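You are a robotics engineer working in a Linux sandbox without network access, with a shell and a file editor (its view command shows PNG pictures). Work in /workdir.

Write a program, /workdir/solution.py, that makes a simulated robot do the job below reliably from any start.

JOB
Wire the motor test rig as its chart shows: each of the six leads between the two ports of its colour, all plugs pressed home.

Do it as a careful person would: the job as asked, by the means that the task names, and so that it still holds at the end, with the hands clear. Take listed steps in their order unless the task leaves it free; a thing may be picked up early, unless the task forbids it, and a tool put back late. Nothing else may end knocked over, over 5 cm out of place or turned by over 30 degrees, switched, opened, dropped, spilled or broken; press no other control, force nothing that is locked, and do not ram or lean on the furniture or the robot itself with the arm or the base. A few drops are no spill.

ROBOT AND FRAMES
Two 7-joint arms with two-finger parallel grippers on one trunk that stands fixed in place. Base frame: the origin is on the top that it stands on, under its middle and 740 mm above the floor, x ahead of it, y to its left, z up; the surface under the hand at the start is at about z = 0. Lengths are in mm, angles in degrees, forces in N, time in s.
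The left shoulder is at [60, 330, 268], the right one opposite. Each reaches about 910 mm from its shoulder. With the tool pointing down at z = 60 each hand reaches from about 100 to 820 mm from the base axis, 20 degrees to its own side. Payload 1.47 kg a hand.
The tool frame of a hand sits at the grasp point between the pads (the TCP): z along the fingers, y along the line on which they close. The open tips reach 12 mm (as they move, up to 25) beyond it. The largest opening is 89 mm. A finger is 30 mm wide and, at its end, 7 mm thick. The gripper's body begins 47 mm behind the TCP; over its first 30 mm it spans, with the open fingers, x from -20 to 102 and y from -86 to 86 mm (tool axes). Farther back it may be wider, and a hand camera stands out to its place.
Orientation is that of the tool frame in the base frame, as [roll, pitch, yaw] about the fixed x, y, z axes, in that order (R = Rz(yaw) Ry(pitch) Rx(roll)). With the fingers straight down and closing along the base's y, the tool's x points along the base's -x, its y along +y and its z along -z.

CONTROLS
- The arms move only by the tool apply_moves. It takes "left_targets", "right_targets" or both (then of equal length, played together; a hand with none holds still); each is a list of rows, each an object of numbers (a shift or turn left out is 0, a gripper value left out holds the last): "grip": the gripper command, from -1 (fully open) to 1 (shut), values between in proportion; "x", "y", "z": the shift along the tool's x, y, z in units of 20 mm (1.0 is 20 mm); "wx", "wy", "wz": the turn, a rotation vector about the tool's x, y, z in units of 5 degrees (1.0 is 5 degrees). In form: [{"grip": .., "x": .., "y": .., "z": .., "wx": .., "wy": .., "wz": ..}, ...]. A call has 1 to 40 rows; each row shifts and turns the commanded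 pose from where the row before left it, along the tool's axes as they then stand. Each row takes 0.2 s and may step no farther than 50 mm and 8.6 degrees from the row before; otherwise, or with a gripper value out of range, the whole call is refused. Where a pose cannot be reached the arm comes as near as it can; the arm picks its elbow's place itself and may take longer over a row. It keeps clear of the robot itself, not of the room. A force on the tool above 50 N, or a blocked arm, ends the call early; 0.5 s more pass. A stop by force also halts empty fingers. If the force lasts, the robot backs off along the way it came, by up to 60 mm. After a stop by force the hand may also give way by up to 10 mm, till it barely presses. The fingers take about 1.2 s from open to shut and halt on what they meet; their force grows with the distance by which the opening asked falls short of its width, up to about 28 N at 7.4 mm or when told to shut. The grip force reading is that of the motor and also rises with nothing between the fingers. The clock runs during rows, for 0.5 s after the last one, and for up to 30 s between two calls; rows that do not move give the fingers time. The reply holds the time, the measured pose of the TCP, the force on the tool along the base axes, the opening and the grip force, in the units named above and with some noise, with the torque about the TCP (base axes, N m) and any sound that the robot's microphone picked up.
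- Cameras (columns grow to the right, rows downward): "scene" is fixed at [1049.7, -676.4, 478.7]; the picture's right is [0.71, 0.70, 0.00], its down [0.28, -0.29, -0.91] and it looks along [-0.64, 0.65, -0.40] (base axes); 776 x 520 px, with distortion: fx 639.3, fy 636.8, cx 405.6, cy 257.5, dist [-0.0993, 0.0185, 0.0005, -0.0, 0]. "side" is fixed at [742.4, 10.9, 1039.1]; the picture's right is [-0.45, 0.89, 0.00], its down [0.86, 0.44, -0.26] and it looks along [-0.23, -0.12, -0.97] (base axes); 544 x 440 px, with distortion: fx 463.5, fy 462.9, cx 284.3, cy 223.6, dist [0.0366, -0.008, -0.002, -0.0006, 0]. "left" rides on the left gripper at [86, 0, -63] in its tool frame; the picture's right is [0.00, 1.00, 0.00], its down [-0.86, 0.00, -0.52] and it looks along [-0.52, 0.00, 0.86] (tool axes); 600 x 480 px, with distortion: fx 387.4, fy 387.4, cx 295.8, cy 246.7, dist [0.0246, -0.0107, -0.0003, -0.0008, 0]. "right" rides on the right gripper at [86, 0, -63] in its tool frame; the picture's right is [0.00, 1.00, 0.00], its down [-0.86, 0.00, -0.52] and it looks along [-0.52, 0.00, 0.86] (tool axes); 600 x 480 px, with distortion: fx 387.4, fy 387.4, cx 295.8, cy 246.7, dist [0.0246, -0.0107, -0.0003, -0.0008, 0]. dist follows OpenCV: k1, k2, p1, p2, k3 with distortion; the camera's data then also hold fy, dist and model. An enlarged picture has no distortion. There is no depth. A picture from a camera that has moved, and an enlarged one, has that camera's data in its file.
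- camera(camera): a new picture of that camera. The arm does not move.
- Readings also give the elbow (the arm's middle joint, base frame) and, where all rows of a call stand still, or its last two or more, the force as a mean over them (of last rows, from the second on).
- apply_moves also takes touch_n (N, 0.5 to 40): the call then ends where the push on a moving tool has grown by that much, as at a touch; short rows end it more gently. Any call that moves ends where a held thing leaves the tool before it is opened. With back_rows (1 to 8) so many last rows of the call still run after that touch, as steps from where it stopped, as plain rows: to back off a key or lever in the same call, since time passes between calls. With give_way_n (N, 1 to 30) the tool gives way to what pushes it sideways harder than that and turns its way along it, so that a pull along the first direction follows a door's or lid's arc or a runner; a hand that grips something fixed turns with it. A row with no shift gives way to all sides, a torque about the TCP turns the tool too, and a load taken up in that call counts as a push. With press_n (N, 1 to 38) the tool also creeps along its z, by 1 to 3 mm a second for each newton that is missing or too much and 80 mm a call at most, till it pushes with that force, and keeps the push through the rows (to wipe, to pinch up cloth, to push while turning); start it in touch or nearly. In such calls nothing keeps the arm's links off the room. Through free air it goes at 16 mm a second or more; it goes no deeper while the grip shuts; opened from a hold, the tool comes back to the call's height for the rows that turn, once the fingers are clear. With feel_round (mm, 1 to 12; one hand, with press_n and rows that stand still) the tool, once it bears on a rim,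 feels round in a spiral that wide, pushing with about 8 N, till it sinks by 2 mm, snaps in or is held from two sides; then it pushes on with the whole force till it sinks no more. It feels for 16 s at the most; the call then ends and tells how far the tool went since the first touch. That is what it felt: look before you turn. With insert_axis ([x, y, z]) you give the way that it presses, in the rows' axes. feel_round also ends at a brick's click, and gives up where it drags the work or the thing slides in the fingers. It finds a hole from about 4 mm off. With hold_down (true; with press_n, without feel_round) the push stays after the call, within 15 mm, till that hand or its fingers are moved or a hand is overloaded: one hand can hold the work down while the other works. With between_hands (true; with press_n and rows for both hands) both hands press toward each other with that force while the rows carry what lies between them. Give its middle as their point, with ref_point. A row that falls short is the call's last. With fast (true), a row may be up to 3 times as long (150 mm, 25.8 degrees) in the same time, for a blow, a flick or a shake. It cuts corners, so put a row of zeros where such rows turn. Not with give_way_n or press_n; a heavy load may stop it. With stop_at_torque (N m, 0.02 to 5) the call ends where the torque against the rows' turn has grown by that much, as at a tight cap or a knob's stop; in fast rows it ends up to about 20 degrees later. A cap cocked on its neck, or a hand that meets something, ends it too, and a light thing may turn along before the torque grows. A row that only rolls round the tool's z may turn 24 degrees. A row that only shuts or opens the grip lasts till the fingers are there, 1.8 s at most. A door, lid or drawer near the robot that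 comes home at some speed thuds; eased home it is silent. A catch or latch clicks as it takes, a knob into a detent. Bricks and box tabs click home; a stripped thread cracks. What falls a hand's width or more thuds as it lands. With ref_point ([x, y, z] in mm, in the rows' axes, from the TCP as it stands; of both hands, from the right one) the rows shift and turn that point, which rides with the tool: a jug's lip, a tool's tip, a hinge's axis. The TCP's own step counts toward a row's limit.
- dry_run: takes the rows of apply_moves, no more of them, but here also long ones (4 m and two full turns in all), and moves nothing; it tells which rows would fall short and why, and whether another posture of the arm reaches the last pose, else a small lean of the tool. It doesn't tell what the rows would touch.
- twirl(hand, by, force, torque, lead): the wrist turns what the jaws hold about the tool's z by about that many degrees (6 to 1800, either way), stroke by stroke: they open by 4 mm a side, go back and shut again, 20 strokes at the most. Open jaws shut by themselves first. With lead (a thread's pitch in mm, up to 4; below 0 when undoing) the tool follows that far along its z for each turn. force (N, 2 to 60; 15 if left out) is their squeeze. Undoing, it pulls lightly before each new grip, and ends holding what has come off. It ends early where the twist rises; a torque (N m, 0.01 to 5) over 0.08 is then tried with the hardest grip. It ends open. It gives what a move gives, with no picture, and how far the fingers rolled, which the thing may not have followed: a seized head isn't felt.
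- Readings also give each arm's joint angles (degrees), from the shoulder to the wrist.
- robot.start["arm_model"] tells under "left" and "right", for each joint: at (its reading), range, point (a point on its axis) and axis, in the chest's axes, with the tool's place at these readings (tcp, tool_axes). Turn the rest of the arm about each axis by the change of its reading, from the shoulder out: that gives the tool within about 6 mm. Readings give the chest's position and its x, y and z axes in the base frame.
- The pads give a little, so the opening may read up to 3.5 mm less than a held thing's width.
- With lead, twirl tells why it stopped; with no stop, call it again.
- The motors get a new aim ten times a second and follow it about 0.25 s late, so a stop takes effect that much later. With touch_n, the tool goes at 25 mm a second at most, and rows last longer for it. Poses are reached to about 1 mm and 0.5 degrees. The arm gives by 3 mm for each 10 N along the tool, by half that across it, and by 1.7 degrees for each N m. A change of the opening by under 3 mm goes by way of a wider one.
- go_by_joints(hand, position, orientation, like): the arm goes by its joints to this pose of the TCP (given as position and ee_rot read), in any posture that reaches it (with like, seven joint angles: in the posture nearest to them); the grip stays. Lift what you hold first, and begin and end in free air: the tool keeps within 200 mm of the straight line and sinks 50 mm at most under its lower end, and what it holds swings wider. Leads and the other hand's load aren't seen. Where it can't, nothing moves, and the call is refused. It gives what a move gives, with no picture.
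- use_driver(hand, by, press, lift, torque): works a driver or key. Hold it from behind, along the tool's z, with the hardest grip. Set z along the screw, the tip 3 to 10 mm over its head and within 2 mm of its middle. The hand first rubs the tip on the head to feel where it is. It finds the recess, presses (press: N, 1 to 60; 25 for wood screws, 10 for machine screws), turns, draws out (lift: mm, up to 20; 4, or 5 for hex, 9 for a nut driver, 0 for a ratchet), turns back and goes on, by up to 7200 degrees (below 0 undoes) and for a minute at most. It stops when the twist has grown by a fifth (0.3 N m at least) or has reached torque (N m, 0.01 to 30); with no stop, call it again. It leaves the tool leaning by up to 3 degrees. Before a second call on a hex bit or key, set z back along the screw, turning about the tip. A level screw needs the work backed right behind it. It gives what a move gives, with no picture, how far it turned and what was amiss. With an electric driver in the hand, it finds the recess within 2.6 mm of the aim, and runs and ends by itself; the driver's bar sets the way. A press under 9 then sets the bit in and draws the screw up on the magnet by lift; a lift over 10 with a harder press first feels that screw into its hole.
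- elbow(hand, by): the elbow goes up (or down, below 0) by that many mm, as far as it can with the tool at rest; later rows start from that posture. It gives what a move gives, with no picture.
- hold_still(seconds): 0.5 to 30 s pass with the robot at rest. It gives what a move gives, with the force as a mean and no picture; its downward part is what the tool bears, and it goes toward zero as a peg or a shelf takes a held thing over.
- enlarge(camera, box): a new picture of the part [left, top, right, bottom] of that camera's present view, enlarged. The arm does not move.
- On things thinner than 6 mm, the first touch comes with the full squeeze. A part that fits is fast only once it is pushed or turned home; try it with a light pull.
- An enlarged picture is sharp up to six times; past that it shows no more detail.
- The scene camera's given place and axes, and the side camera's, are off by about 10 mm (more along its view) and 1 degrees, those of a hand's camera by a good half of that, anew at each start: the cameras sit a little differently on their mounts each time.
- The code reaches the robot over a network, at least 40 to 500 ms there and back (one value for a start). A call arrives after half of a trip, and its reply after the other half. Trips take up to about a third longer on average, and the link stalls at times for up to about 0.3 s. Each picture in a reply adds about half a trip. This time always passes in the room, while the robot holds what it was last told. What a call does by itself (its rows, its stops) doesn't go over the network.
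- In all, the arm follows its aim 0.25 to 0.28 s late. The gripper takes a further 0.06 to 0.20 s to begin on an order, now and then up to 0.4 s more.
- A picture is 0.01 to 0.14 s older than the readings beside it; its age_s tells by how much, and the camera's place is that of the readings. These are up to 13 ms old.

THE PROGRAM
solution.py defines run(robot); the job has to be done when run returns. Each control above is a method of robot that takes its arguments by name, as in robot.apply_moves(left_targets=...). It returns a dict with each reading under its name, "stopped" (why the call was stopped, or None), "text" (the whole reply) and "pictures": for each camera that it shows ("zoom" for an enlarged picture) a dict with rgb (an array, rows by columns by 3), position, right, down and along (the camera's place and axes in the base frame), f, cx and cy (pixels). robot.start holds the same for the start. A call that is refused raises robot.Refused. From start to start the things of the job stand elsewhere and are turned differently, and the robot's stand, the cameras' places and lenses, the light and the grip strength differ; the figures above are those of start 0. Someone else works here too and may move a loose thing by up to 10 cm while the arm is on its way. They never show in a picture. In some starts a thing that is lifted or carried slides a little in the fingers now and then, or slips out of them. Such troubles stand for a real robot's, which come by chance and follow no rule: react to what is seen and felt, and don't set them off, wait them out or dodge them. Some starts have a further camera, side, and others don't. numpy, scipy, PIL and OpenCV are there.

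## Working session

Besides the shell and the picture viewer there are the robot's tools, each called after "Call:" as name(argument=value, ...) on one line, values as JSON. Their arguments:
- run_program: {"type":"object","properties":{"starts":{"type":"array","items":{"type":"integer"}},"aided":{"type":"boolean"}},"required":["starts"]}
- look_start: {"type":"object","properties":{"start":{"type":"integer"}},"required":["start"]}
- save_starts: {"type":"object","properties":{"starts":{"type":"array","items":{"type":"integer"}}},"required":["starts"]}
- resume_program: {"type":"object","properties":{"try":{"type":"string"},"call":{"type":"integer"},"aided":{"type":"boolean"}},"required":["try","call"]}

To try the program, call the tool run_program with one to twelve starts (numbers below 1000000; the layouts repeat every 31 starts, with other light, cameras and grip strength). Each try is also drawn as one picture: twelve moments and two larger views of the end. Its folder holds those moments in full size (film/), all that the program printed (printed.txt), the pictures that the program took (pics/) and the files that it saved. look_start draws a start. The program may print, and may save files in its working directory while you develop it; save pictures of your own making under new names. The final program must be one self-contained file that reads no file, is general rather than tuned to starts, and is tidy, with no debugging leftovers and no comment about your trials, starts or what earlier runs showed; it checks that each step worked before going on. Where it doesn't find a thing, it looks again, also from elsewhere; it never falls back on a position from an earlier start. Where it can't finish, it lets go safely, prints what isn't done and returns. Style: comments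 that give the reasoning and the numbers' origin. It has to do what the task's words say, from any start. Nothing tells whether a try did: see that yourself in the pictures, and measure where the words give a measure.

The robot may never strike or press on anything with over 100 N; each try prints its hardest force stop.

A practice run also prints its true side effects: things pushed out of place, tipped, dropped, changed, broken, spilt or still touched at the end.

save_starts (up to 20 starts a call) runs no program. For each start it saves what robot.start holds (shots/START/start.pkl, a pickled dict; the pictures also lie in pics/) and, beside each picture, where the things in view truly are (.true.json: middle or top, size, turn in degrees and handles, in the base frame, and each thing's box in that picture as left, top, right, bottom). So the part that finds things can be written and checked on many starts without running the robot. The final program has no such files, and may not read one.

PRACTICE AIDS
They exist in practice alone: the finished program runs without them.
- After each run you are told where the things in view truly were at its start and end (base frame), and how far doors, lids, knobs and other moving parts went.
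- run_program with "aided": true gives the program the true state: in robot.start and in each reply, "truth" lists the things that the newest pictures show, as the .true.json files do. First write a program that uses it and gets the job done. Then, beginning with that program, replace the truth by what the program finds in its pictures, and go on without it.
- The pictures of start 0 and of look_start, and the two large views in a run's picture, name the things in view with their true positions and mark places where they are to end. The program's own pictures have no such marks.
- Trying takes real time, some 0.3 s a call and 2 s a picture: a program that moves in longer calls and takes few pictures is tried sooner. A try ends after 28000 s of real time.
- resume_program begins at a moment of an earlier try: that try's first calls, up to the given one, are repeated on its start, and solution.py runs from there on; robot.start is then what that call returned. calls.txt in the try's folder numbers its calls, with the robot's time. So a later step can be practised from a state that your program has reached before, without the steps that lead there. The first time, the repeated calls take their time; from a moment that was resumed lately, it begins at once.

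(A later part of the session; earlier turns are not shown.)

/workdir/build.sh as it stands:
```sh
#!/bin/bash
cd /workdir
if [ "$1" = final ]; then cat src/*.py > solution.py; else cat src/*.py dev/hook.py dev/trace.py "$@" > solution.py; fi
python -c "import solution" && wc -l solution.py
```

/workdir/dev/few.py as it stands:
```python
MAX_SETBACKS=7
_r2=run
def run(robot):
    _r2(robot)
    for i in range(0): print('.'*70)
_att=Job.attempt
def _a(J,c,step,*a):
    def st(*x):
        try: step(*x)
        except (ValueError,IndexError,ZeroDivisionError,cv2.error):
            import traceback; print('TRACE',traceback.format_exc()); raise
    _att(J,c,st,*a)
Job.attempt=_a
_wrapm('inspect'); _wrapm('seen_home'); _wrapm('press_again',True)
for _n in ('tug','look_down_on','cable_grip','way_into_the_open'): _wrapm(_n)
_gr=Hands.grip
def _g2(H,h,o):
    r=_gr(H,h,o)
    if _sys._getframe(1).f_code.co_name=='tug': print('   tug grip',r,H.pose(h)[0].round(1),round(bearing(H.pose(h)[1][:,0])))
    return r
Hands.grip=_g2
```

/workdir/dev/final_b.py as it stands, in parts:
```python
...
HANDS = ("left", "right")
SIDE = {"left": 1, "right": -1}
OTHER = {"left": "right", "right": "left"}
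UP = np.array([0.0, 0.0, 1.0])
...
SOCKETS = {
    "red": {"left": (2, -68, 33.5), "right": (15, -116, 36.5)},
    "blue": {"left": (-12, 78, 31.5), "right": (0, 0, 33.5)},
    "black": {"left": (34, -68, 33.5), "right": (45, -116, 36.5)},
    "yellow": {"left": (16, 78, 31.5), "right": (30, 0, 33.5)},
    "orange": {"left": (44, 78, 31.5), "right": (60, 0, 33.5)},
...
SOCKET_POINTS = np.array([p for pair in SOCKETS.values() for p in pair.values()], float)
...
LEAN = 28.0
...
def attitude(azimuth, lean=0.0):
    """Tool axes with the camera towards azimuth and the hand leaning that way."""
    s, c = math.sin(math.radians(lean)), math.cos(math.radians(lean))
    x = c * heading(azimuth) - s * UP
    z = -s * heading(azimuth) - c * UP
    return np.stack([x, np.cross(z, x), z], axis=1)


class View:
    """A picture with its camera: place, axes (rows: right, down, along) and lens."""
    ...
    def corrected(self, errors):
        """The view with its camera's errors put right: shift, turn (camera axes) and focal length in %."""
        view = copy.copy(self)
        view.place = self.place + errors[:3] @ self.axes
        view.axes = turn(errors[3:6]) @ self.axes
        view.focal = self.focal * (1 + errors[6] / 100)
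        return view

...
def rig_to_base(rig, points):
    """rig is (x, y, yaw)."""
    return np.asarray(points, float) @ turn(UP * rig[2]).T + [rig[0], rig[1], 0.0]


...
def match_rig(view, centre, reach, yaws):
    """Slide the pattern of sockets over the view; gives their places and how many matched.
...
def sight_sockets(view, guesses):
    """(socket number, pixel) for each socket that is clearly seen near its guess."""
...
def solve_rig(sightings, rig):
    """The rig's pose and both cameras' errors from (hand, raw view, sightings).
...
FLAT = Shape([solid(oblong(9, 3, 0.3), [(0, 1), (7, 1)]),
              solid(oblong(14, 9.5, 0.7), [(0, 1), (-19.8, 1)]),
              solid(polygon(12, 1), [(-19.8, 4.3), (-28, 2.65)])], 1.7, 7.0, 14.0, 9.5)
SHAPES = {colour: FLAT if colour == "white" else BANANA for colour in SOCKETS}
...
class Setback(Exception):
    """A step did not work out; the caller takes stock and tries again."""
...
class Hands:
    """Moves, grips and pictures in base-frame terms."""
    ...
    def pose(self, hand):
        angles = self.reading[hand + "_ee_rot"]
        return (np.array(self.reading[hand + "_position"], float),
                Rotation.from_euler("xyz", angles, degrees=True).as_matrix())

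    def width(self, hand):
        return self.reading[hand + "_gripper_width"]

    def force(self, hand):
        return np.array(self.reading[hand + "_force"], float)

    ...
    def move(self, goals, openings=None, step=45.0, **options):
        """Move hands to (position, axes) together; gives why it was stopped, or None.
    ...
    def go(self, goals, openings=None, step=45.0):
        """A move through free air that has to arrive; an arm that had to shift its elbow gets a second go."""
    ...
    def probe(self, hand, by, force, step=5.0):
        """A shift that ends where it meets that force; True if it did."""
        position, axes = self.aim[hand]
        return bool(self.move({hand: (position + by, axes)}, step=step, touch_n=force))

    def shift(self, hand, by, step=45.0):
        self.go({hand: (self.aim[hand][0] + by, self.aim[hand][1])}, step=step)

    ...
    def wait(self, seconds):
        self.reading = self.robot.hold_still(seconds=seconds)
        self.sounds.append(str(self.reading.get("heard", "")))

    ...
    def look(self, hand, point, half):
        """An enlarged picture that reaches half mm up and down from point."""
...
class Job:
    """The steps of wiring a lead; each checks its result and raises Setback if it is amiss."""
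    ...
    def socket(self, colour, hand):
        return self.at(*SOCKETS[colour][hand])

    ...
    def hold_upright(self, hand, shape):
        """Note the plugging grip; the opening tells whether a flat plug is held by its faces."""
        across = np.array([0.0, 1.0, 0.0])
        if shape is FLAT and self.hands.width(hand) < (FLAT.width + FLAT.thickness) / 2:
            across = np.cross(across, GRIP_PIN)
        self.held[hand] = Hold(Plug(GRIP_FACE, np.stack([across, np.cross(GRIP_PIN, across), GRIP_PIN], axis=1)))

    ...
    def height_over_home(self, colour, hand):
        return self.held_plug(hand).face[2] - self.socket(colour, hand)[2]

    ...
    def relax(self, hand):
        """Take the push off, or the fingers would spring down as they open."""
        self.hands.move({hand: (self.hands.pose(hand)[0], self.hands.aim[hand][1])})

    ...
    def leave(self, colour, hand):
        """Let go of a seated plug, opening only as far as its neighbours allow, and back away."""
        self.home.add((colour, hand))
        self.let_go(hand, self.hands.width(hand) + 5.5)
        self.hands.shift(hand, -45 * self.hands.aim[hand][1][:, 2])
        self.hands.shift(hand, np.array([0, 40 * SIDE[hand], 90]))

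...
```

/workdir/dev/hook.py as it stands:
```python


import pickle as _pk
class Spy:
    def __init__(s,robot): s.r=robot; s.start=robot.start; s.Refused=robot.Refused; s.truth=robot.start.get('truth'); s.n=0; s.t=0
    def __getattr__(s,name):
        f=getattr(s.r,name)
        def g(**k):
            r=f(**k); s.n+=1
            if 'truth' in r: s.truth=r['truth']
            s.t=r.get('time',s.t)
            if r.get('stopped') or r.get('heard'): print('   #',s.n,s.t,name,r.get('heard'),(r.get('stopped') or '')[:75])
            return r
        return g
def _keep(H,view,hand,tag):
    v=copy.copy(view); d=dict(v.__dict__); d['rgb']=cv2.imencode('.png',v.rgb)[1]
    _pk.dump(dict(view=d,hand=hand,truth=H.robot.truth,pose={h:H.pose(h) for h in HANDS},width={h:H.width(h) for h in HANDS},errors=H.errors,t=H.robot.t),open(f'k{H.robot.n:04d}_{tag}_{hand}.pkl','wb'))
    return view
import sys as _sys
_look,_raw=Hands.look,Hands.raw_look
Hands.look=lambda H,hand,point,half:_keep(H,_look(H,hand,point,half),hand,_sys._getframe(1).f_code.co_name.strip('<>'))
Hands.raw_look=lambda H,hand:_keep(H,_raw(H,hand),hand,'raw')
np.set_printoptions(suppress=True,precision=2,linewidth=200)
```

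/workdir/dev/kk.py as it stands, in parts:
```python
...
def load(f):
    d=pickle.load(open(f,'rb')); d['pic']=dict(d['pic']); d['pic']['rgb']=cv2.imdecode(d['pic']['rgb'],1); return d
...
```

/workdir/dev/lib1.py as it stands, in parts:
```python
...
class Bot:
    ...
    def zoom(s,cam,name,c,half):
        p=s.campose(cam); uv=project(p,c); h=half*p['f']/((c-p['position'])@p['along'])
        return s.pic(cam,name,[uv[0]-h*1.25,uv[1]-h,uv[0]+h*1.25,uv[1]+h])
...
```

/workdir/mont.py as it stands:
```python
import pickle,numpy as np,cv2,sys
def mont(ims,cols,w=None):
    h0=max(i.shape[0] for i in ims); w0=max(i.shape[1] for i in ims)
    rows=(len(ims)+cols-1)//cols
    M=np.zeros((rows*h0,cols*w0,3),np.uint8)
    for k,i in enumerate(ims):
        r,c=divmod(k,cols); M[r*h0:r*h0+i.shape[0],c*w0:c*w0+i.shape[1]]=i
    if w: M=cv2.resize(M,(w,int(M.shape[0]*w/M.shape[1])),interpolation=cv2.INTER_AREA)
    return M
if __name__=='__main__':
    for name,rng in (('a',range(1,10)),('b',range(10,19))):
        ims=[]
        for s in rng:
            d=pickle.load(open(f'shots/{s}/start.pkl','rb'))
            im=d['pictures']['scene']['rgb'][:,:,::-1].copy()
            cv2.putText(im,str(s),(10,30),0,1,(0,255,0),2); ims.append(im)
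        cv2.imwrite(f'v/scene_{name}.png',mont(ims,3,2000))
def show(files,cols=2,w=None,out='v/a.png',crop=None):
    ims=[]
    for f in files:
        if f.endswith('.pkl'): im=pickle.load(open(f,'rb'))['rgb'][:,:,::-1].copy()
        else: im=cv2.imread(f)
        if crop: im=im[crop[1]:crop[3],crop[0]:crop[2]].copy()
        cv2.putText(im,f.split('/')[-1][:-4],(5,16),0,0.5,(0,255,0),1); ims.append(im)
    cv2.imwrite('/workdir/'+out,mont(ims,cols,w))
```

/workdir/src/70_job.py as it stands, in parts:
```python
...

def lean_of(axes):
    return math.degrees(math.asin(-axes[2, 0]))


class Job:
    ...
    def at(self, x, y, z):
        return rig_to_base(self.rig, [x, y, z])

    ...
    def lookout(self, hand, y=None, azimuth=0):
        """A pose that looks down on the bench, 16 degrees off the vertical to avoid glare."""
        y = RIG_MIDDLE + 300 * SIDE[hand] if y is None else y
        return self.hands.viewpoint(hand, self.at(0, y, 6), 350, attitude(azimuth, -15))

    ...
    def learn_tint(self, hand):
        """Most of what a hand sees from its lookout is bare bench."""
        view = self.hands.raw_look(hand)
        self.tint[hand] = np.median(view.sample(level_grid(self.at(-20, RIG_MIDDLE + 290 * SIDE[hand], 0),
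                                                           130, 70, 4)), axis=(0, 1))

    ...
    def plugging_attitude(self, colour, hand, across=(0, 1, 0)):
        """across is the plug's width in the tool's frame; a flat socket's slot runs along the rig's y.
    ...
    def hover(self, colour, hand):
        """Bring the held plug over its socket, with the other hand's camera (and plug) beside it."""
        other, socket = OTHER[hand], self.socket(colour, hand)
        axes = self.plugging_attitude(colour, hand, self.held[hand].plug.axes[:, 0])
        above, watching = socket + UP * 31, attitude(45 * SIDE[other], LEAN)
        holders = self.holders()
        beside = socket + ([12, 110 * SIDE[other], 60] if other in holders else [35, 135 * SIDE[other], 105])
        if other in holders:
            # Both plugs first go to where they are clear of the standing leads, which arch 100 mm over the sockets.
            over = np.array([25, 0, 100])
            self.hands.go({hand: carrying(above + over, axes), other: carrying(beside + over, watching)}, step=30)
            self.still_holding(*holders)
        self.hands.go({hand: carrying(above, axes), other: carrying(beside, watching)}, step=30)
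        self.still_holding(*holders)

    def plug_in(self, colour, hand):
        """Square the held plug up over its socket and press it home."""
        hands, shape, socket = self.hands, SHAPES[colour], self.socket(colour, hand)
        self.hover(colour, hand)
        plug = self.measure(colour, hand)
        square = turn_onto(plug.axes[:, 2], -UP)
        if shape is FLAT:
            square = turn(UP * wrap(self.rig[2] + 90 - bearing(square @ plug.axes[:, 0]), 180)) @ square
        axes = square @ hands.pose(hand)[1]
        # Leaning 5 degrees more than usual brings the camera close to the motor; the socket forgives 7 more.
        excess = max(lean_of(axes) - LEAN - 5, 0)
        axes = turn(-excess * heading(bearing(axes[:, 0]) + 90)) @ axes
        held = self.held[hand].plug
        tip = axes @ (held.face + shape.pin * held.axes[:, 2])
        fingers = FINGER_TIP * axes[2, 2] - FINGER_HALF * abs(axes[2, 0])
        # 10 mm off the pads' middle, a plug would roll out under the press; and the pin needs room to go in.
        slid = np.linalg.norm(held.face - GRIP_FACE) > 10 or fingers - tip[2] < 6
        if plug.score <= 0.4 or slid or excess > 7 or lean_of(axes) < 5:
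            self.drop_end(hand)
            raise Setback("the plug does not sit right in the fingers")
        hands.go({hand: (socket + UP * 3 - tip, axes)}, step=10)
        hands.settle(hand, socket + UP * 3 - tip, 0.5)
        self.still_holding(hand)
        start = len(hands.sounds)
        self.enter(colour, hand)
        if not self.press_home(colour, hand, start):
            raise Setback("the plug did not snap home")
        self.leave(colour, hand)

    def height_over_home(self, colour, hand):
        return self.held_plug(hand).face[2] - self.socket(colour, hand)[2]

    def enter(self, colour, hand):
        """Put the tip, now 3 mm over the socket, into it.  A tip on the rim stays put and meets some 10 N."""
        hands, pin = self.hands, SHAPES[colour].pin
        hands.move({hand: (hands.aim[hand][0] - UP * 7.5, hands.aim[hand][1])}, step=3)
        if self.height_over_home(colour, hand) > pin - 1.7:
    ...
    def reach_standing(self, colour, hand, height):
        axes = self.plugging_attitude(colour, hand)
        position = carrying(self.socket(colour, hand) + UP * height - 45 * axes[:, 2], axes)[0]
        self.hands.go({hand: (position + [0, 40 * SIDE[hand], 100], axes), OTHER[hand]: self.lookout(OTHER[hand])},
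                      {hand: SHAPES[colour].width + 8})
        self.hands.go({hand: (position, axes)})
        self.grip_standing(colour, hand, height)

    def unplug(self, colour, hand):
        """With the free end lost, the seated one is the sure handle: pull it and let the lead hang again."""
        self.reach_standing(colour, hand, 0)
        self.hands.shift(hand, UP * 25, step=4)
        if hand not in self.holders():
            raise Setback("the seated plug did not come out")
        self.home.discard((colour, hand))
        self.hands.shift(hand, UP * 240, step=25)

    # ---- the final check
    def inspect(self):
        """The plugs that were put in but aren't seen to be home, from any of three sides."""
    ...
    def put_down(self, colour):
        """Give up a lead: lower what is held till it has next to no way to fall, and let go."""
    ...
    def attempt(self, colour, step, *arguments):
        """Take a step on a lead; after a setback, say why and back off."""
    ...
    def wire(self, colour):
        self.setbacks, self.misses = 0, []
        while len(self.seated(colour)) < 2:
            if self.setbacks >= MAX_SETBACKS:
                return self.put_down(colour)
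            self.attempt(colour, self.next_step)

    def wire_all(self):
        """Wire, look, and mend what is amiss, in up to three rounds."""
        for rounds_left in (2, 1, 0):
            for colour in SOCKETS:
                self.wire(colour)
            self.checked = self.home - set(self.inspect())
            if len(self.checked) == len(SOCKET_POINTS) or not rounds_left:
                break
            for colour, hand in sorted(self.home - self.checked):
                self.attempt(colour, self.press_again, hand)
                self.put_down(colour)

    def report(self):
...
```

View /workdir/v/b.png

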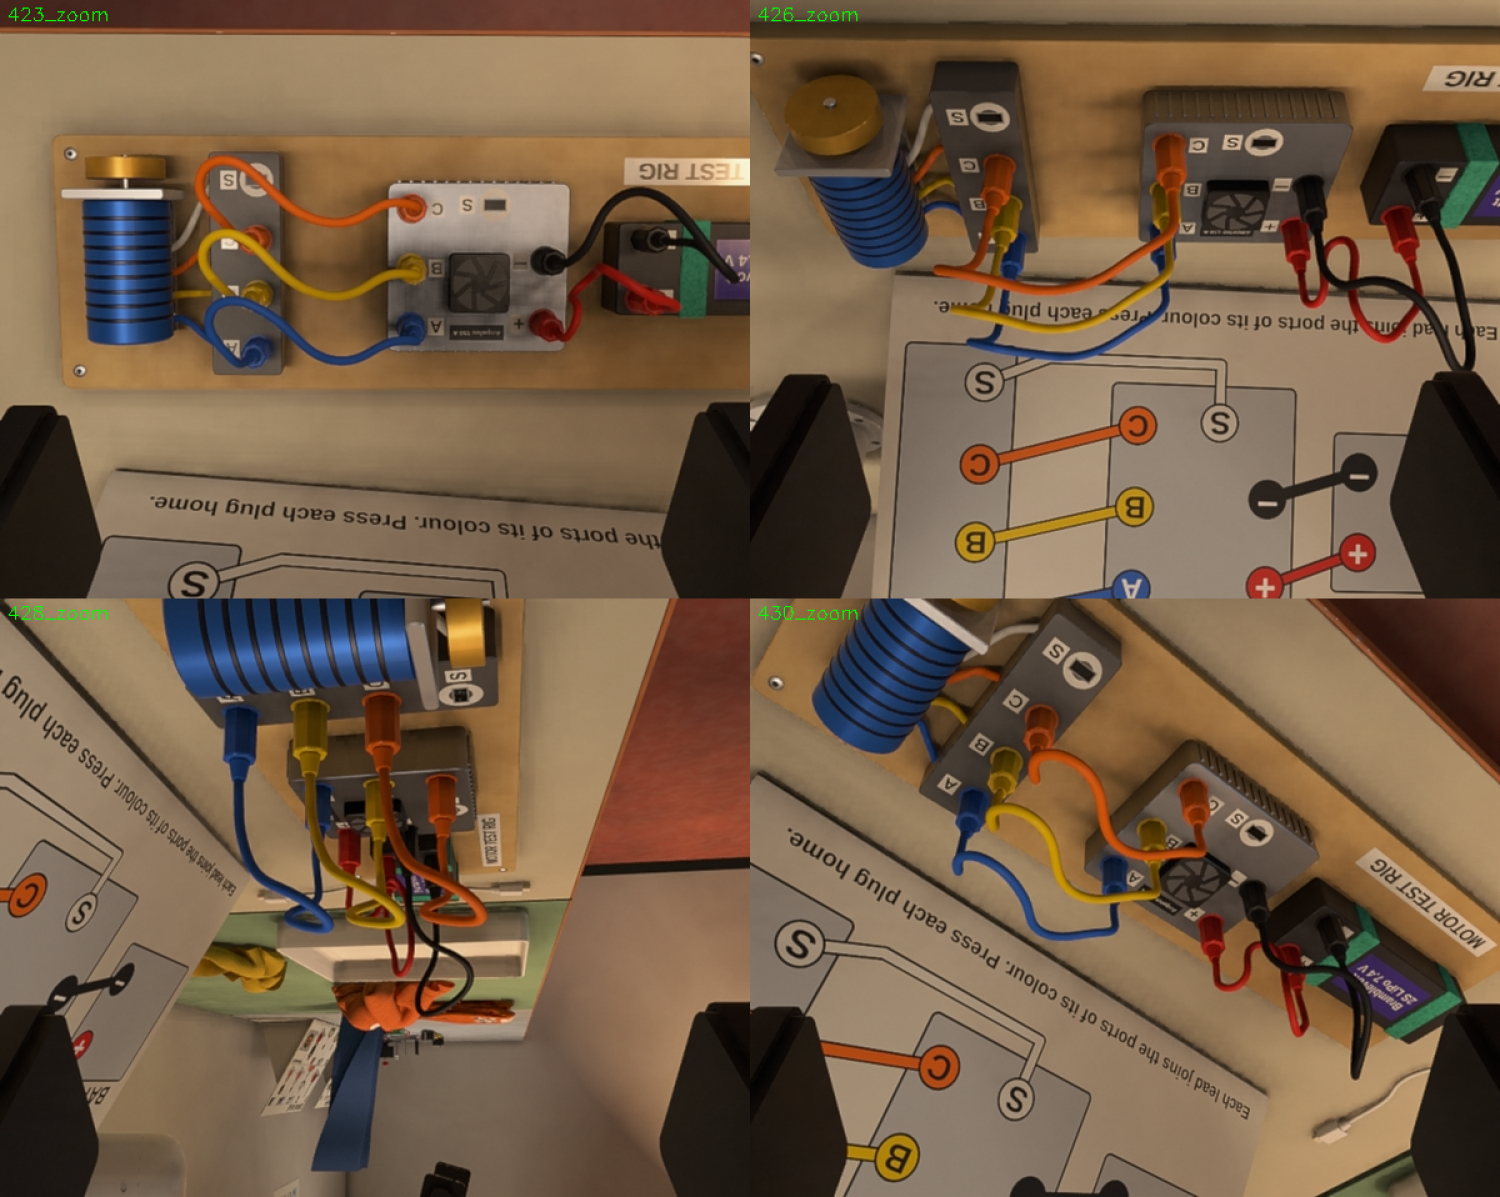

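```bash
cd /workdir && cat > dev/x_pinch.py <<'E'

def run(robot):
    R=Spy(robot); H=Hands(R); J=Job(H,np.array([398.,29.,0.])); h='left'; c='white'
    print('start',robot.start.get('heard'),robot.start.get('stopped'),H.pose(h)[0],H.width(h))
    J.hold_upright(h,FLAT)
    def st(tag): print(tag,'h',round(J.height_over_home(c,h),1),'F',H.force(h),'w',H.width(h),H.sounds[-1:],flush=True)
    st('begin'); H.look(h,J.socket(c,h),28)
    depth=J.height_over_home(c,h)+8
    H.probe(h,-UP*depth,25,step=3); st('pressed'); H.wait(0.5); st('wait'); H.look(h,J.socket(c,h),28)
    J.relax(h); st('relaxed'); H.wait(0.5); st('wait'); H.look(h,J.socket(c,h),28)
    J.leave(c,h); print(H.sounds); H.look(h,J.socket(c,h),28)
E
./build.sh dev/few.py dev/x_pinch.py
```

```text
1686 solution.py
```

Call:
resume_program(try="024_start1034", call=500)

```text
start 1034: the program ran to its end; ended at 951 s after 13 calls; force stops 0; side effects: none; picture: runs/026_start1034/film.png
truly, at the start (base frame, mm): red lead middle [338.0, -264.0, 3.0]; red plug middle [448.0, -266.0, 6.0], turned -91.0 degrees; red plug middle [228.0, -261.0, 6.0], turned 89.0 degrees; black lead middle [365.0, -344.0, 3.0]; black plug middle [475.0, -342.0, 6.0], turned -89.0 degrees; black plug middle [254.0, -347.0, 6.0], turned 91.0 degrees; blue lead middle [305.0, 260.0, 3.0]; blue plug middle [415.0, 250.0, 6.0], turned -95.0 degrees; blue plug middle [195.0, 270.0, 6.0], turned 85.0 degrees; yellow lead middle [315.0, 348.0, 3.0]; yellow plug middle [424.0, 330.0, 6.0], turned -99.0 degrees; yellow plug middle [206.0, 366.0, 6.0], turned 81.0 degrees; orange lead middle [373.0, 310.0, 3.0]; orange plug middle [482.0, 327.0, 6.0], turned -81.0 degrees; orange plug middle [264.0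, 293.0, 6.0], turned 99.0 degrees; sensor lead middle [385.0, -304.0, 3.0]
truly, at the end (base frame, mm): red lead middle [419.0, -58.0, 84.0]; red plug middle [413.0, -87.0, 45.0], turned -156.0 degrees; red plug middle [400.0, -39.0, 42.0], turned 15.0 degrees; black lead middle [444.0, -68.0, 103.0]; black plug middle [443.0, -87.0, 45.0], turned -156.0 degrees; black plug middle [432.0, -39.0, 42.0], turned 15.0 degrees; blue lead middle [401.0, 80.0, 95.0]; blue plug middle [386.0, 107.0, 40.0], turned 61.0 degrees; blue plug middle [398.0, 29.0, 42.0], turned 163.0 degrees; yellow lead middle [429.0, 81.0, 94.0]; yellow plug middle [414.0, 107.0, 40.0], turned 62.0 degrees; yellow plug middle [428.0, 29.0, 42.0], turned 164.0 degrees; orange lead middle [464.0, 85.0, 65.0]; orange plug middle [442.0, 107.0, 40.0], turned 63.0 degrees; orange plug middle [458.0, 29.0, 42.0], turned 164.0 degrees; sensor lead middle [466.0, 70.0, 75.0]
start None stopped in row 10 (left hand): it sank and bears again, or is held from two sides; the commanded pose is now the measured one [473.3 113.   68.3] 9.9
begin h 4.1 F [ 0.8 -0.4  0.8] w 9.9 []
   # 4 941.3 apply_moves snap stopped in row 7 (left hand): the force on the tool changed by as much as w
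pressed h 0.9 F [-0.8  0.5  1.9] w 9.9 ['snap']
wait h 0.9 F [-1.3 -0.5  1.9] w 9.9 ['']
relaxed h 0.9 F [-1.5 -1.   3.9] w 9.9 ['']
wait h 0.9 F [-2.5 -0.6  3.6] w 9.9 ['']
   SEATED white left [0.5 0.3 0.9] [-2.5 -0.6  3.6] 945.3
   # 11 948.5 apply_moves pop 
['snap', '', '', '', '', 'pop', '']
```

```bash
cd /workdir && python3 - <<'E'
def sub(f,a,b):
    s=open(f).read(); assert s.count(a)==1,(f,a,s.count(a)); open(f,'w').write(s.replace(a,b))
f='src/70_job.py'
sub(f,'''def lean_of(axes):''','''def standoff(colour):
    """How far from its socket a hand comes down.

    A lead that stands keeps a loop on top, which overhangs by 30 mm to the front.
    The flat sockets lie right under such loops, and a hand from above would drag
    one down and pinch it under the plug.  From the front, it pushes it aside.
    """
    return np.array([40.0 if SHAPES[colour] is FLAT else 0.0, 0.0, 0.0])


def lean_of(axes):''')
sub(f,'''        """Bring the held plug over its socket, with the other hand's camera (and plug) beside it."""
        other, socket = OTHER[hand], self.socket(colour, hand)
        axes = self.plugging_attitude(colour, hand, self.held[hand].plug.axes[:, 0])
        above, watching = socket + UP * 31, attitude(45 * SIDE[other], LEAN)
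        holders = self.holders()
        beside = socket + ([12, 110 * SIDE[other], 60] if other in holders else [35, 135 * SIDE[other], 105])
''','''        """Bring the held plug near its socket, with the other hand's camera (and plug) beside it."""
        other, spot = OTHER[hand], self.socket(colour, hand) + standoff(colour)
        axes = self.plugging_attitude(colour, hand, self.held[hand].plug.axes[:, 0])
        above, watching = spot + UP * 31, attitude(45 * SIDE[other], LEAN)
        holders = self.holders()
        beside = spot + ([12, 110 * SIDE[other], 60] if other in holders else [35, 135 * SIDE[other], 105])
''')
sub(f,'''        self.hands.go({hand: (position + [0, 40 * SIDE[hand], 100], axes), OTHER[hand]: self.lookout(OTHER[hand])},
                      {hand: SHAPES[colour].width + 8})
        self.hands.go({hand: (position, axes)})
''','''        position = position + standoff(colour) / 2
        self.hands.go({hand: (position + [0, 40 * SIDE[hand], 100], axes), OTHER[hand]: self.lookout(OTHER[hand])},
                      {hand: SHAPES[colour].width + 8})
        self.hands.go({hand: (position, axes)})
''')
E
cat > dev/recal.py <<'E'
# offline: repeat a try's calibration from its saved pictures
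import sys; sys.path.insert(0,'/workdir/dev')
from env import *
import json
def pic(f):
    d=json.load(open(f[:-4]+'.json')); d['rgb']=cv2.imread(f)[:,:,::-1].copy(); return View(d)
def recal(run,rig):
    fs=sorted([f for f in glob.glob(f'/workdir/runs/{run}/pics/*.png') if f.endswith(('left.png','right.png'))],key=lambda f:int(f.split('/')[-1].split('_')[0]))
    fs=[f for f in fs if 3<int(f.split('/')[-1].split('_')[0])][:6]
    rig=np.array(rig,float); errors={h:np.zeros(7) for h in HANDS}; S=[]
    middle=rig_to_base(rig,SOCKET_POINTS.mean(axis=0))
    for group in (fs[:4],fs[4:]):
        for f in group:
            hand=f[:-4].split('_')[-1]; raw=pic(f); v=raw.corrected(errors[hand])
            g,_=match_rig(v,middle,(25,25),rig[2]+np.array([-2,0,2])); seen=sight_sockets(v,g)
            if len(seen)>=4: S.append((hand,raw,seen))
        rig,errors,m=solve_rig(S,rig)
    return rig,errors,m
if __name__=='__main__':
    rig,e,m=recal(sys.argv[1],[float(x) for x in sys.argv[2:5]])
    print('#',m); print('_RIG=np.array(%s)'%rig.round(3).tolist()); print('_ERR={h:np.array(v) for h,v in %s.items()}'%{h:e[h].round(3).tolist() for h in e})
E
python3 dev/recal.py 024_start1034 398 29 0 | tee dev/cal1034.py
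cat > dev/x_white.py <<'E'

def run(robot):
    R=Spy(robot); H=Hands(R); H.errors=_ERR; J=Job(H,_RIG)
    J.home={(c,h) for c in SOCKETS for h in HANDS if c!='white'}
    J.wire_all()
    H.look('left',J.at(50,40,80),90)
    H.move({h:J.lookout(h) for h in HANDS}); J.report()
E
./build.sh dev/few.py dev/cal1034.py dev/x_white.py
```

```text
# 0.14637626931923364
_RIG=np.array([397.381, 28.608, 0.072])
_ERR={h:np.array(v) for h,v in {'left': [-0.797, 7.124, -6.097, 0.577, -0.419, 0.054, 0.151], 'right': [-1.754, 0.954, 0.936, 0.21, -0.28, 0.479, 0.541]}.items()}
1696 solution.py
```

Call:
resume_program(try="024_start1034", call=370)

```text
start 1034: the program ran to its end; ended at 792 s after 99 calls; force stops 0; side effects: none; picture: runs/027_start1034/film.png
truly, at the start (base frame, mm): red lead middle [338.0, -264.0, 3.0]; red plug middle [448.0, -266.0, 6.0], turned -91.0 degrees; red plug middle [228.0, -261.0, 6.0], turned 89.0 degrees; black lead middle [365.0, -344.0, 3.0]; black plug middle [475.0, -342.0, 6.0], turned -89.0 degrees; black plug middle [254.0, -347.0, 6.0], turned 91.0 degrees; blue lead middle [305.0, 260.0, 3.0]; blue plug middle [415.0, 250.0, 6.0], turned -95.0 degrees; blue plug middle [195.0, 270.0, 6.0], turned 85.0 degrees; yellow lead middle [315.0, 348.0, 3.0]; yellow plug middle [424.0, 330.0, 6.0], turned -99.0 degrees; yellow plug middle [206.0, 366.0, 6.0], turned 81.0 degrees; orange lead middle [373.0, 310.0, 3.0]; orange plug middle [482.0, 327.0, 6.0], turned -81.0 degrees; orange plug middle [264.0, 293.0, 6.0], turned 99.0 degrees; sensor lead middle [385.0, -304.0, 3.0]
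truly, at the end (base frame, mm): red lead middle [419.0, -58.0, 84.0]; red plug middle [413.0, -87.0, 45.0], turned -156.0 degrees; red plug middle [400.0, -39.0, 42.0], turned 15.0 degrees; black lead middle [444.0, -68.0, 103.0]; black plug middle [443.0, -87.0, 45.0], turned -156.0 degrees; black plug middle [432.0, -39.0, 42.0], turned 15.0 degrees; blue lead middle [401.0, 80.0, 95.0]; blue plug middle [386.0, 107.0, 40.0], turned 61.0 degrees; blue plug middle [398.0, 29.0, 42.0], turned 163.0 degrees; yellow lead middle [429.0, 81.0, 95.0]; yellow plug middle [414.0, 107.0, 40.0], turned 62.0 degrees; yellow plug middle [428.0, 29.0, 42.0], turned 164.0 degrees; orange lead middle [456.0, 82.0, 94.0]; orange plug middle [442.0, 107.0, 40.0], turned 62.0 degrees; orange plug middle [458.0, 29.0, 42.0], turned 164.0 degrees; sensor lead middle [452.0, 44.0, 92.0]
>> 2 0 pick white elb 534 477
   7 spot right white [ 427.8 -303.4    6. ] 140 [6] -> [rightP([ 501.3 -310.6    2.3] pin[ 1.   -0.05 -0.  ] w-92 s0.74)] 
   10 look_down_on white rightP([ 501.3 -310.6    2.3] pin[ 1.   -0.05 -0.  ] w-92 s0.74) -> P([ 501.9 -310.6    3.5] pin[ 1.   -0.05 -0.02] w87 s0.85) 
   # 14 626.9 apply_moves None stopped in row 10 (right hand): the force on the tool changed by as much as
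   15 straddle right 0 -> None (array([ 492.7, -310.3,    1.1]), 20.3)
   16 close_on right  -> True 13.8
>> 18 634.0 hand_over white right elb 536 515
   26 present white right  -40 -> P([ 377.2 -277.9  147.7] pin[ 0.01 -0.02 -1.  ] w-19 s0.65) 
   31 close_on left  -> True 13.8
>> 31 667.0 drop_end right elb 468 523
>> 34 670.9 hand_over white left elb 473 523
   52 present white left  0 -> P([ 410.9 -208.9   86.3] pin[ 0.    0.3  -0.95] w-1 s0.75) 
   57 close_on right  -> True 13.8
>> 57 738.3 plug_in white right elb 498 470
   61 measure white right -> P([498.2 -13.7  63.9] pin[ 0.02 -0.   -1.  ] w-88 s0.74) inhand [-0.7  0.7  1.9] [ 0.02  0.01 -0.01]
   64 enter white right -> None (np.float64(5.2), array([-2. , -1.6,  5.9]))
   # 65 753.0 apply_moves snap 
   67 press_home white right 44 -> True 
   SEATED white right [-0.2 -0.  -0.5] [-5.7 -6.9 16.4] 755.2
>> 71 760.5 plug_in white left elb 488 427
   74 measure white left -> P([511.4 106.4  62.4] pin[-0.18 -0.01 -0.98] w-92 s0.61) inhand [-0.1  0.   0.6] [-0.16  0.01  0.07]
   77 enter white left -> None (np.float64(5.2), array([-2. ,  0.4,  5. ]))
   # 78 770.9 apply_moves snap 
   80 press_home white left 55 -> True 
   SEATED white left [ 0.5 -0.1  0.4] [-6.6  3.7 17.6] 773.1
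   86 seen_home black left -> True 
   87 seen_home black right -> True 
   88 seen_home blue left -> True 
   89 seen_home blue right -> True 
   90 seen_home orange left -> True 
   91 seen_home orange right -> True 
   92 seen_home red left -> True 
   93 seen_home red right -> True 
   94 seen_home white left -> True 
   95 seen_home white right -> True 
   96 seen_home yellow left -> True 
   97 seen_home yellow right -> True 
   97 inspect -> [] 
Done: all twelve plugs snapped in and were seen to be home.
```

```bash
cd /workdir && grep -h "measure white" runs/02[0-2]_*/printed.txt | cut -c1-150 | head -30; python3 - <<'E'
import glob,sys
sys.path.insert(0,'/workdir')
from mont import show
fs=sorted(glob.glob('/workdir/runs/027_start1034/pics/*zoom.png'),key=lambda f:int(f.split('/')[-1].split('_')[0]))
show(fs[-17:-13]+fs[-5:-3]+fs[-1:],4,1800,'v/b.png')
E
```

```text
   611 measure white right -> P([461.2  -6.7  65.7] pin[ 0.05  0.11 -0.99] w-94 s0.55) inhand [-6.5 -1.1  2.7] [-0.1  -0.05  0.05]
   625 measure white left -> P([470.9 105.9  59.8] pin[-0.18 -0.02 -0.98] w-93 s0.45) inhand [-0.4  0.7  1.6] [-0.17  0.01  0.07]
   677 measure white right -> P([460.4 -13.7  66.8] pin[ 0.07 -0.   -1.  ] w-88 s0.71) inhand [ 1.2 -0.1 -0.5] [ 0.06  0.   -0.03]
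   690 measure white left -> P([473.8 109.   61.8] pin[-0.03  0.07 -1.  ] w88 s0.69) inhand [1.6 0.5 0.9] [ 0.06 -0.03 -0.04]
   557 measure white right -> P([513.3 -61.6  65.9] pin[ 0.01  0.01 -1.  ] w-90 s0.73) inhand [ 1.5 -0.8 -1.3] [ 0.01 -0.01 -0.  ]
   572 measure white left -> P([524.7  59.1  68.2] pin[-0.56  0.06 -0.82] w-87 s0.58) inhand [-1.7 -1.9 -4.7] [-0.58 -0.06  0.11]
   321 measure white right -> P([461.  -11.6  65.2] pin[ 0.01 -0.   -1.  ] w-88 s0.72) inhand [ 1.2 -0.5 -1.2] [ 0.01  0.   -0.01]
   335 measure white left -> P([475.5 105.9  62.9] pin[ 0.04 -0.02 -1.  ] w-91 s0.70) inhand [ 0.1 -0.   0.5] [ 0.03  0.01 -0.01]
   484 measure white right -> P([459.5 -15.1  61.8] pin[-0.02 -0.01 -1.  ] w-86 s0.73) inhand [ 1.7 -0.  -0. ] [ 0.01  0.02 -0.01]
   498 measure white left -> P([473.2 106.   63.6] pin[-0.02  0.   -1.  ] w-94 s0.68) inhand [-0.6  0.6 -0.6] [-0.02  0.    0.01]
   109 measure white right -> P([513.3 -61.6  68. ] pin[ 0.03  0.   -1.  ] w-90 s0.68) inhand [ 1.5 -0.9 -1.7] [ 0.02 -0.   -0.01]
   123 measure white left -> P([526.2  60.8  58.4] pin[ 0.    0.12 -0.99] w86 s0.72) inhand [ 4.   0.7 -0.4] [ 0.09  0.   -0.06]
   131 measure white right -> P([461.4 -12.6  63.6] pin[-0.01 -0.02 -1.  ] w-89 s0.66) inhand [-0.7 -1.   0.9] [ 0.02  0.01 -0.01]
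   147 measure white left -> P([469.7 107.9  65.9] pin[ 0.02  0.02 -1.  ] w-94 s0.69) inhand [-1.5 -0.5  1. ] [ 0.02 -0.01 -0.01]
   153 measure white right -> P([459.6 -65.8  62.7] pin[ 0.   -0.06 -1.  ] w-87 s0.73) inhand [ 2.5  0.4 -1.6] [ 0.05 -0.   -0.03]
   169 measure white left -> P([472.6  54.5  61.6] pin[ 0.04 -0.01 -1.  ] w-95 s0.67) inhand [ 0.1  0.5 -0. ] [ 0.03  0.01 -0.02]
   153 measure white right -> P([507.4 -13.2  64.8] pin[ 0.02 -0.02 -1.  ] w-89 s0.65) inhand [-0.2 -0.2  0.6] [ 0.02 -0.02 -0.01]
   169 measure white left -> P([515.3 105.8  58.3] pin[ 0.03  0.02 -1.  ] w-91 s0.55) inhand [-2.8  1.9  6.4] [ 0.03 -0.02 -0.02]
   286 measure white right -> P([509.3 -12.2  63.6] pin[ 0.    0.01 -1.  ] w-87 s0.71) inhand [-0.5  0.4  1.1] [-0.01 -0.01  0.  ]
   301 measure white left -> P([521.1 106.9  61.7] pin[ 0.14  0.02 -0.99] w-92 s0.74) inhand [-0.5  0.7  0.8] [ 0.12 -0.01 -0.08]
   146 measure white right -> P([512.6 -65.4  62.8] pin[ 0.02 -0.07 -1.  ] w-88 s0.70) inhand [ 2.9 -1.1  0.4] [ 0.07 -0.02 -0.04]
   162 measure white left -> P([524.   58.9  60.6] pin[ 0.12 -0.01 -0.99] w-93 s0.64) inhand [-0.1 -0.3  1.2] [ 0.1   0.01 -0.06]
   177 measure white right -> P([462.1 -62.6  62.9] pin[-0. -0. -1.] w-89 s0.76) inhand [ 1.2 -1.4 -0.1] [ 0.    0.01 -0.  ]
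   191 measure white left -> P([470.1  58.1  57.9] pin[-0.02  0.04 -1.  ] w86 s0.75) inhand [ 0.6 -0.4  3.1] [ 0.03 -0.01 -0.02]
```

View /workdir/v/b.png

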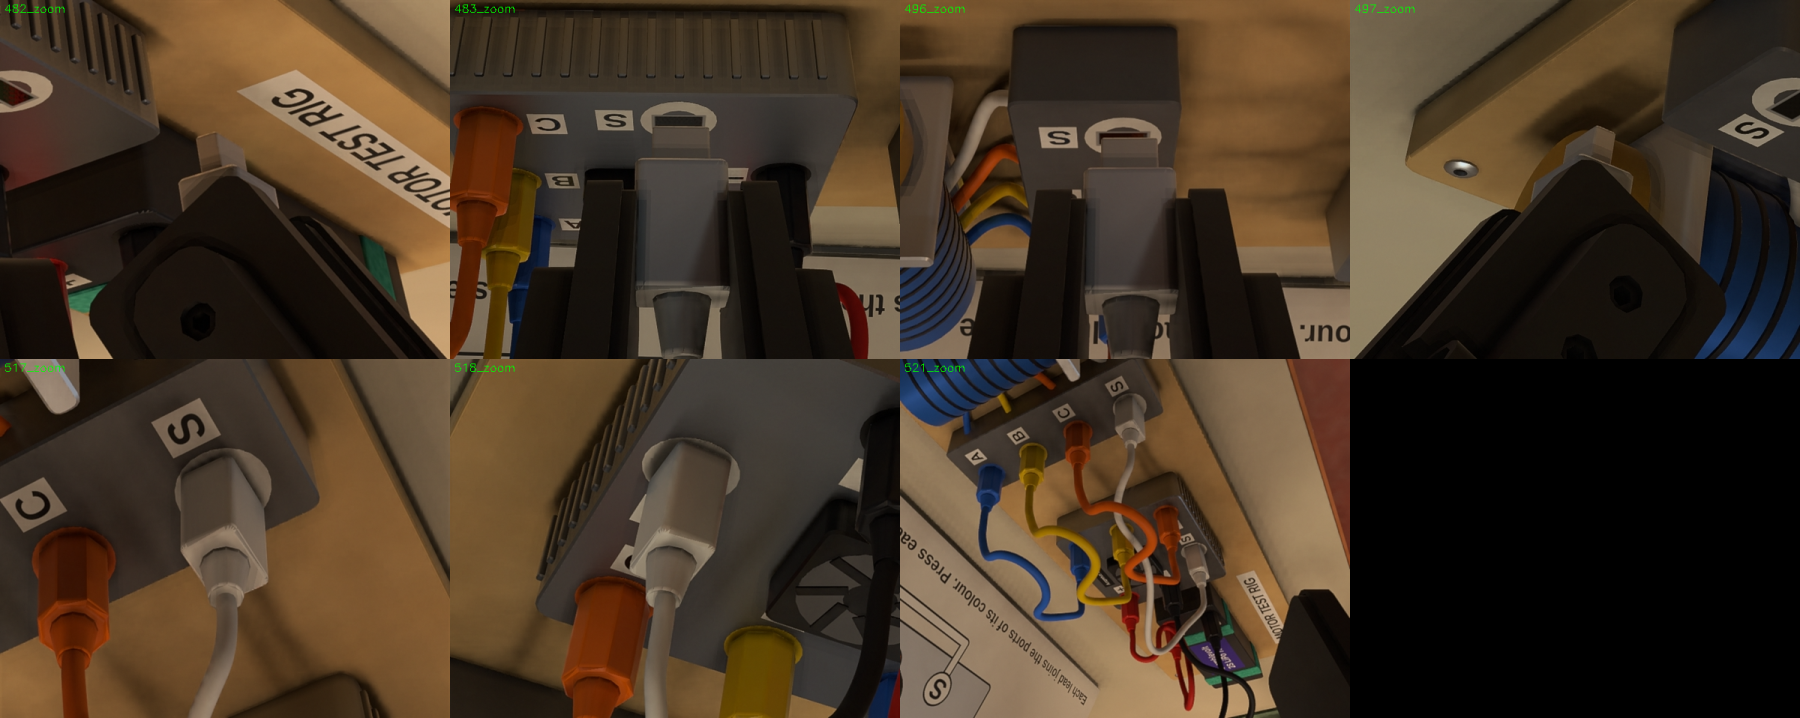

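```bash
cd /workdir && python3 - <<'E'
def sub(f,a,b):
    s=open(f).read(); assert s.count(a)==1,(f,a,s.count(a)); open(f,'w').write(s.replace(a,b))
f='src/70_job.py'
sub(f,'''    def unplug(self, colour, hand):
        """With the free end lost, the seated one is the sure handle: pull it and let the lead hang again."""
        self.reach_standing(colour, hand, 0)
        self.hands.shift(hand, UP * 25, step=4)
        if hand not in self.holders():
            raise Setback("the seated plug did not come out")
        self.home.discard((colour, hand))
        self.hands.shift(hand, UP * 240, step=25)
''','''    def pull(self, colour, hand):
        self.reach_standing(colour, hand, 0)
        self.hands.shift(hand, UP * 25, step=4)
        if hand not in self.holders():
            raise Setback("the seated plug did not come out")
        self.home.discard((colour, hand))

    def unplug(self, colour, hand):
        """With the free end lost, the seated one is the sure handle: pull it and let the lead hang again."""
        self.pull(colour, hand)
        self.hands.shift(hand, UP * 240, step=25)
''')
sub(f,'''        self.leave(colour, hand)

    # ---- the order of the steps
''','''        self.leave(colour, hand)

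    def plug_anew(self, colour, hand):
        """A plug that won't stay home may have a cable caught under it."""
        self.pull(colour, hand)
        self.wire(colour)

    # ---- the order of the steps
''')
sub(f,'''        """Wire, look, and mend what is amiss, in up to three rounds."""
        for rounds_left in (2, 1, 0):
            for colour in SOCKETS:
                self.wire(colour)
            self.checked = self.home - set(self.inspect())
            if len(self.checked) == len(SOCKET_POINTS) or not rounds_left:
                break
            for colour, hand in sorted(self.home - self.checked):
                self.attempt(colour, self.press_again, hand)
                self.put_down(colour)
''','''        """Wire, look, and mend what is amiss: first gently, then thoroughly."""
        for mend in (self.press_again, self.plug_anew, None):
            for colour in SOCKETS:
                self.wire(colour)
            self.checked = self.home - set(self.inspect())
            if len(self.checked) == len(SOCKET_POINTS) or not mend:
                break
            for colour, hand in sorted(self.home - self.checked):
                self.attempt(colour, mend, hand)
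                self.put_down(colour)
''')
E
cat > dev/x_mend.py <<'E'

def run(robot):
    R=Spy(robot); H=Hands(R); H.errors=_ERR; J=Job(H,_RIG)
    J.home={(c,h) for c in SOCKETS for h in HANDS}
    for h in HANDS: J.learn_tint(h)
    J.attempt('white',J.plug_anew,'left'); J.put_down('white')
    J.checked=J.home-set(J.inspect())
    H.look('left',J.at(50,40,80),90)
    H.move({h:J.lookout(h) for h in HANDS}); J.report()
E
./build.sh dev/few.py dev/cal1034.py dev/x_mend.py
```

```text
1706 solution.py
```

Call:
resume_program(try="024_start1034", call=596)

```text
start 1034: the program ran to its end; ended at 1142 s after 59 calls; force stops 0; side effects: none; picture: runs/028_start1034/film.png
truly, at the start (base frame, mm): red lead middle [338.0, -264.0, 3.0]; red plug middle [448.0, -266.0, 6.0], turned -91.0 degrees; red plug middle [228.0, -261.0, 6.0], turned 89.0 degrees; black lead middle [365.0, -344.0, 3.0]; black plug middle [475.0, -342.0, 6.0], turned -89.0 degrees; black plug middle [254.0, -347.0, 6.0], turned 91.0 degrees; blue lead middle [305.0, 260.0, 3.0]; blue plug middle [415.0, 250.0, 6.0], turned -95.0 degrees; blue plug middle [195.0, 270.0, 6.0], turned 85.0 degrees; yellow lead middle [315.0, 348.0, 3.0]; yellow plug middle [424.0, 330.0, 6.0], turned -99.0 degrees; yellow plug middle [206.0, 366.0, 6.0], turned 81.0 degrees; orange lead middle [373.0, 310.0, 3.0]; orange plug middle [482.0, 327.0, 6.0], turned -81.0 degrees; orange plug middle [264.0, 293.0, 6.0], turned 99.0 degrees; sensor lead middle [385.0, -304.0, 3.0]
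truly, at the end (base frame, mm): red lead middle [419.0, -58.0, 84.0]; red plug middle [413.0, -87.0, 45.0], turned -156.0 degrees; red plug middle [400.0, -39.0, 42.0], turned 15.0 degrees; black lead middle [444.0, -68.0, 103.0]; black plug middle [443.0, -87.0, 45.0], turned -156.0 degrees; black plug middle [432.0, -39.0, 42.0], turned 15.0 degrees; blue lead middle [401.0, 80.0, 95.0]; blue plug middle [386.0, 107.0, 40.0], turned 61.0 degrees; blue plug middle [398.0, 29.0, 42.0], turned 163.0 degrees; yellow lead middle [429.0, 81.0, 94.0]; yellow plug middle [414.0, 107.0, 40.0], turned 62.0 degrees; yellow plug middle [428.0, 29.0, 42.0], turned 164.0 degrees; orange lead middle [461.0, 81.0, 59.0]; orange plug middle [442.0, 107.0, 40.0], turned 63.0 degrees; orange plug middle [458.0, 29.0, 42.0], turned 164.0 degrees; sensor lead middle [449.0, 49.0, 84.0]
>> 6 1062.9 grip_standing white left 0 elb 428 543
   10 close_on left  -> True 14.3
>> 11 1073.4 plug_in white left elb 442 543
   14 measure white left -> P([510.9 107.1  60.2] pin[-0.19  0.1  -0.98] w-87 s0.53) inhand [-0.2  0.4  2.8] [-0.17 -0.1   0.07]
   19 enter white left -> None (np.float64(2.4), array([-0.1,  0.1,  0.2]))
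>> 23 1099.0 grip_standing white left 4 elb 464 492
   28 close_on left  -> True 14.0
   # 29 1106.8 apply_moves snap 
   31 press_home white left 12 -> True 
   SEATED white left [ 0.3 -0.3  0. ] [-5.4  6.  18.1] 1109.0
>> 35 1115.0 put_down white elb 478 492
   40 seen_home black left -> True 
   41 seen_home black right -> True 
   42 seen_home blue left -> True 
   43 seen_home blue right -> True 
   44 seen_home orange left -> True 
   45 seen_home orange right -> True 
   46 seen_home red left -> True 
   47 seen_home red right -> True 
   49 seen_home white left -> False 
   50 seen_home white right -> True 
   51 seen_home yellow left -> True 
   52 seen_home yellow right -> True 
   54 seen_home white left -> False 
   57 seen_home white left -> False 
   57 inspect -> [('white', 'left')] 
Not sure: the white lead's left plug was pressed in, but not seen to be home.
```

```bash
cd /workdir && ./build.sh final && python3 - <<'E'
import glob,sys
sys.path.insert(0,'/workdir')
from mont import show
fs=sorted(glob.glob('/workdir/runs/028_start1034/pics/*zoom.png'),key=lambda f:int(f.split('/')[-1].split('_')[0]))
show(fs[-19:-17]+fs[-9:-7]+fs[-4:],4,1800,'v/b.png')
E
```

```text
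1601 solution.py
```

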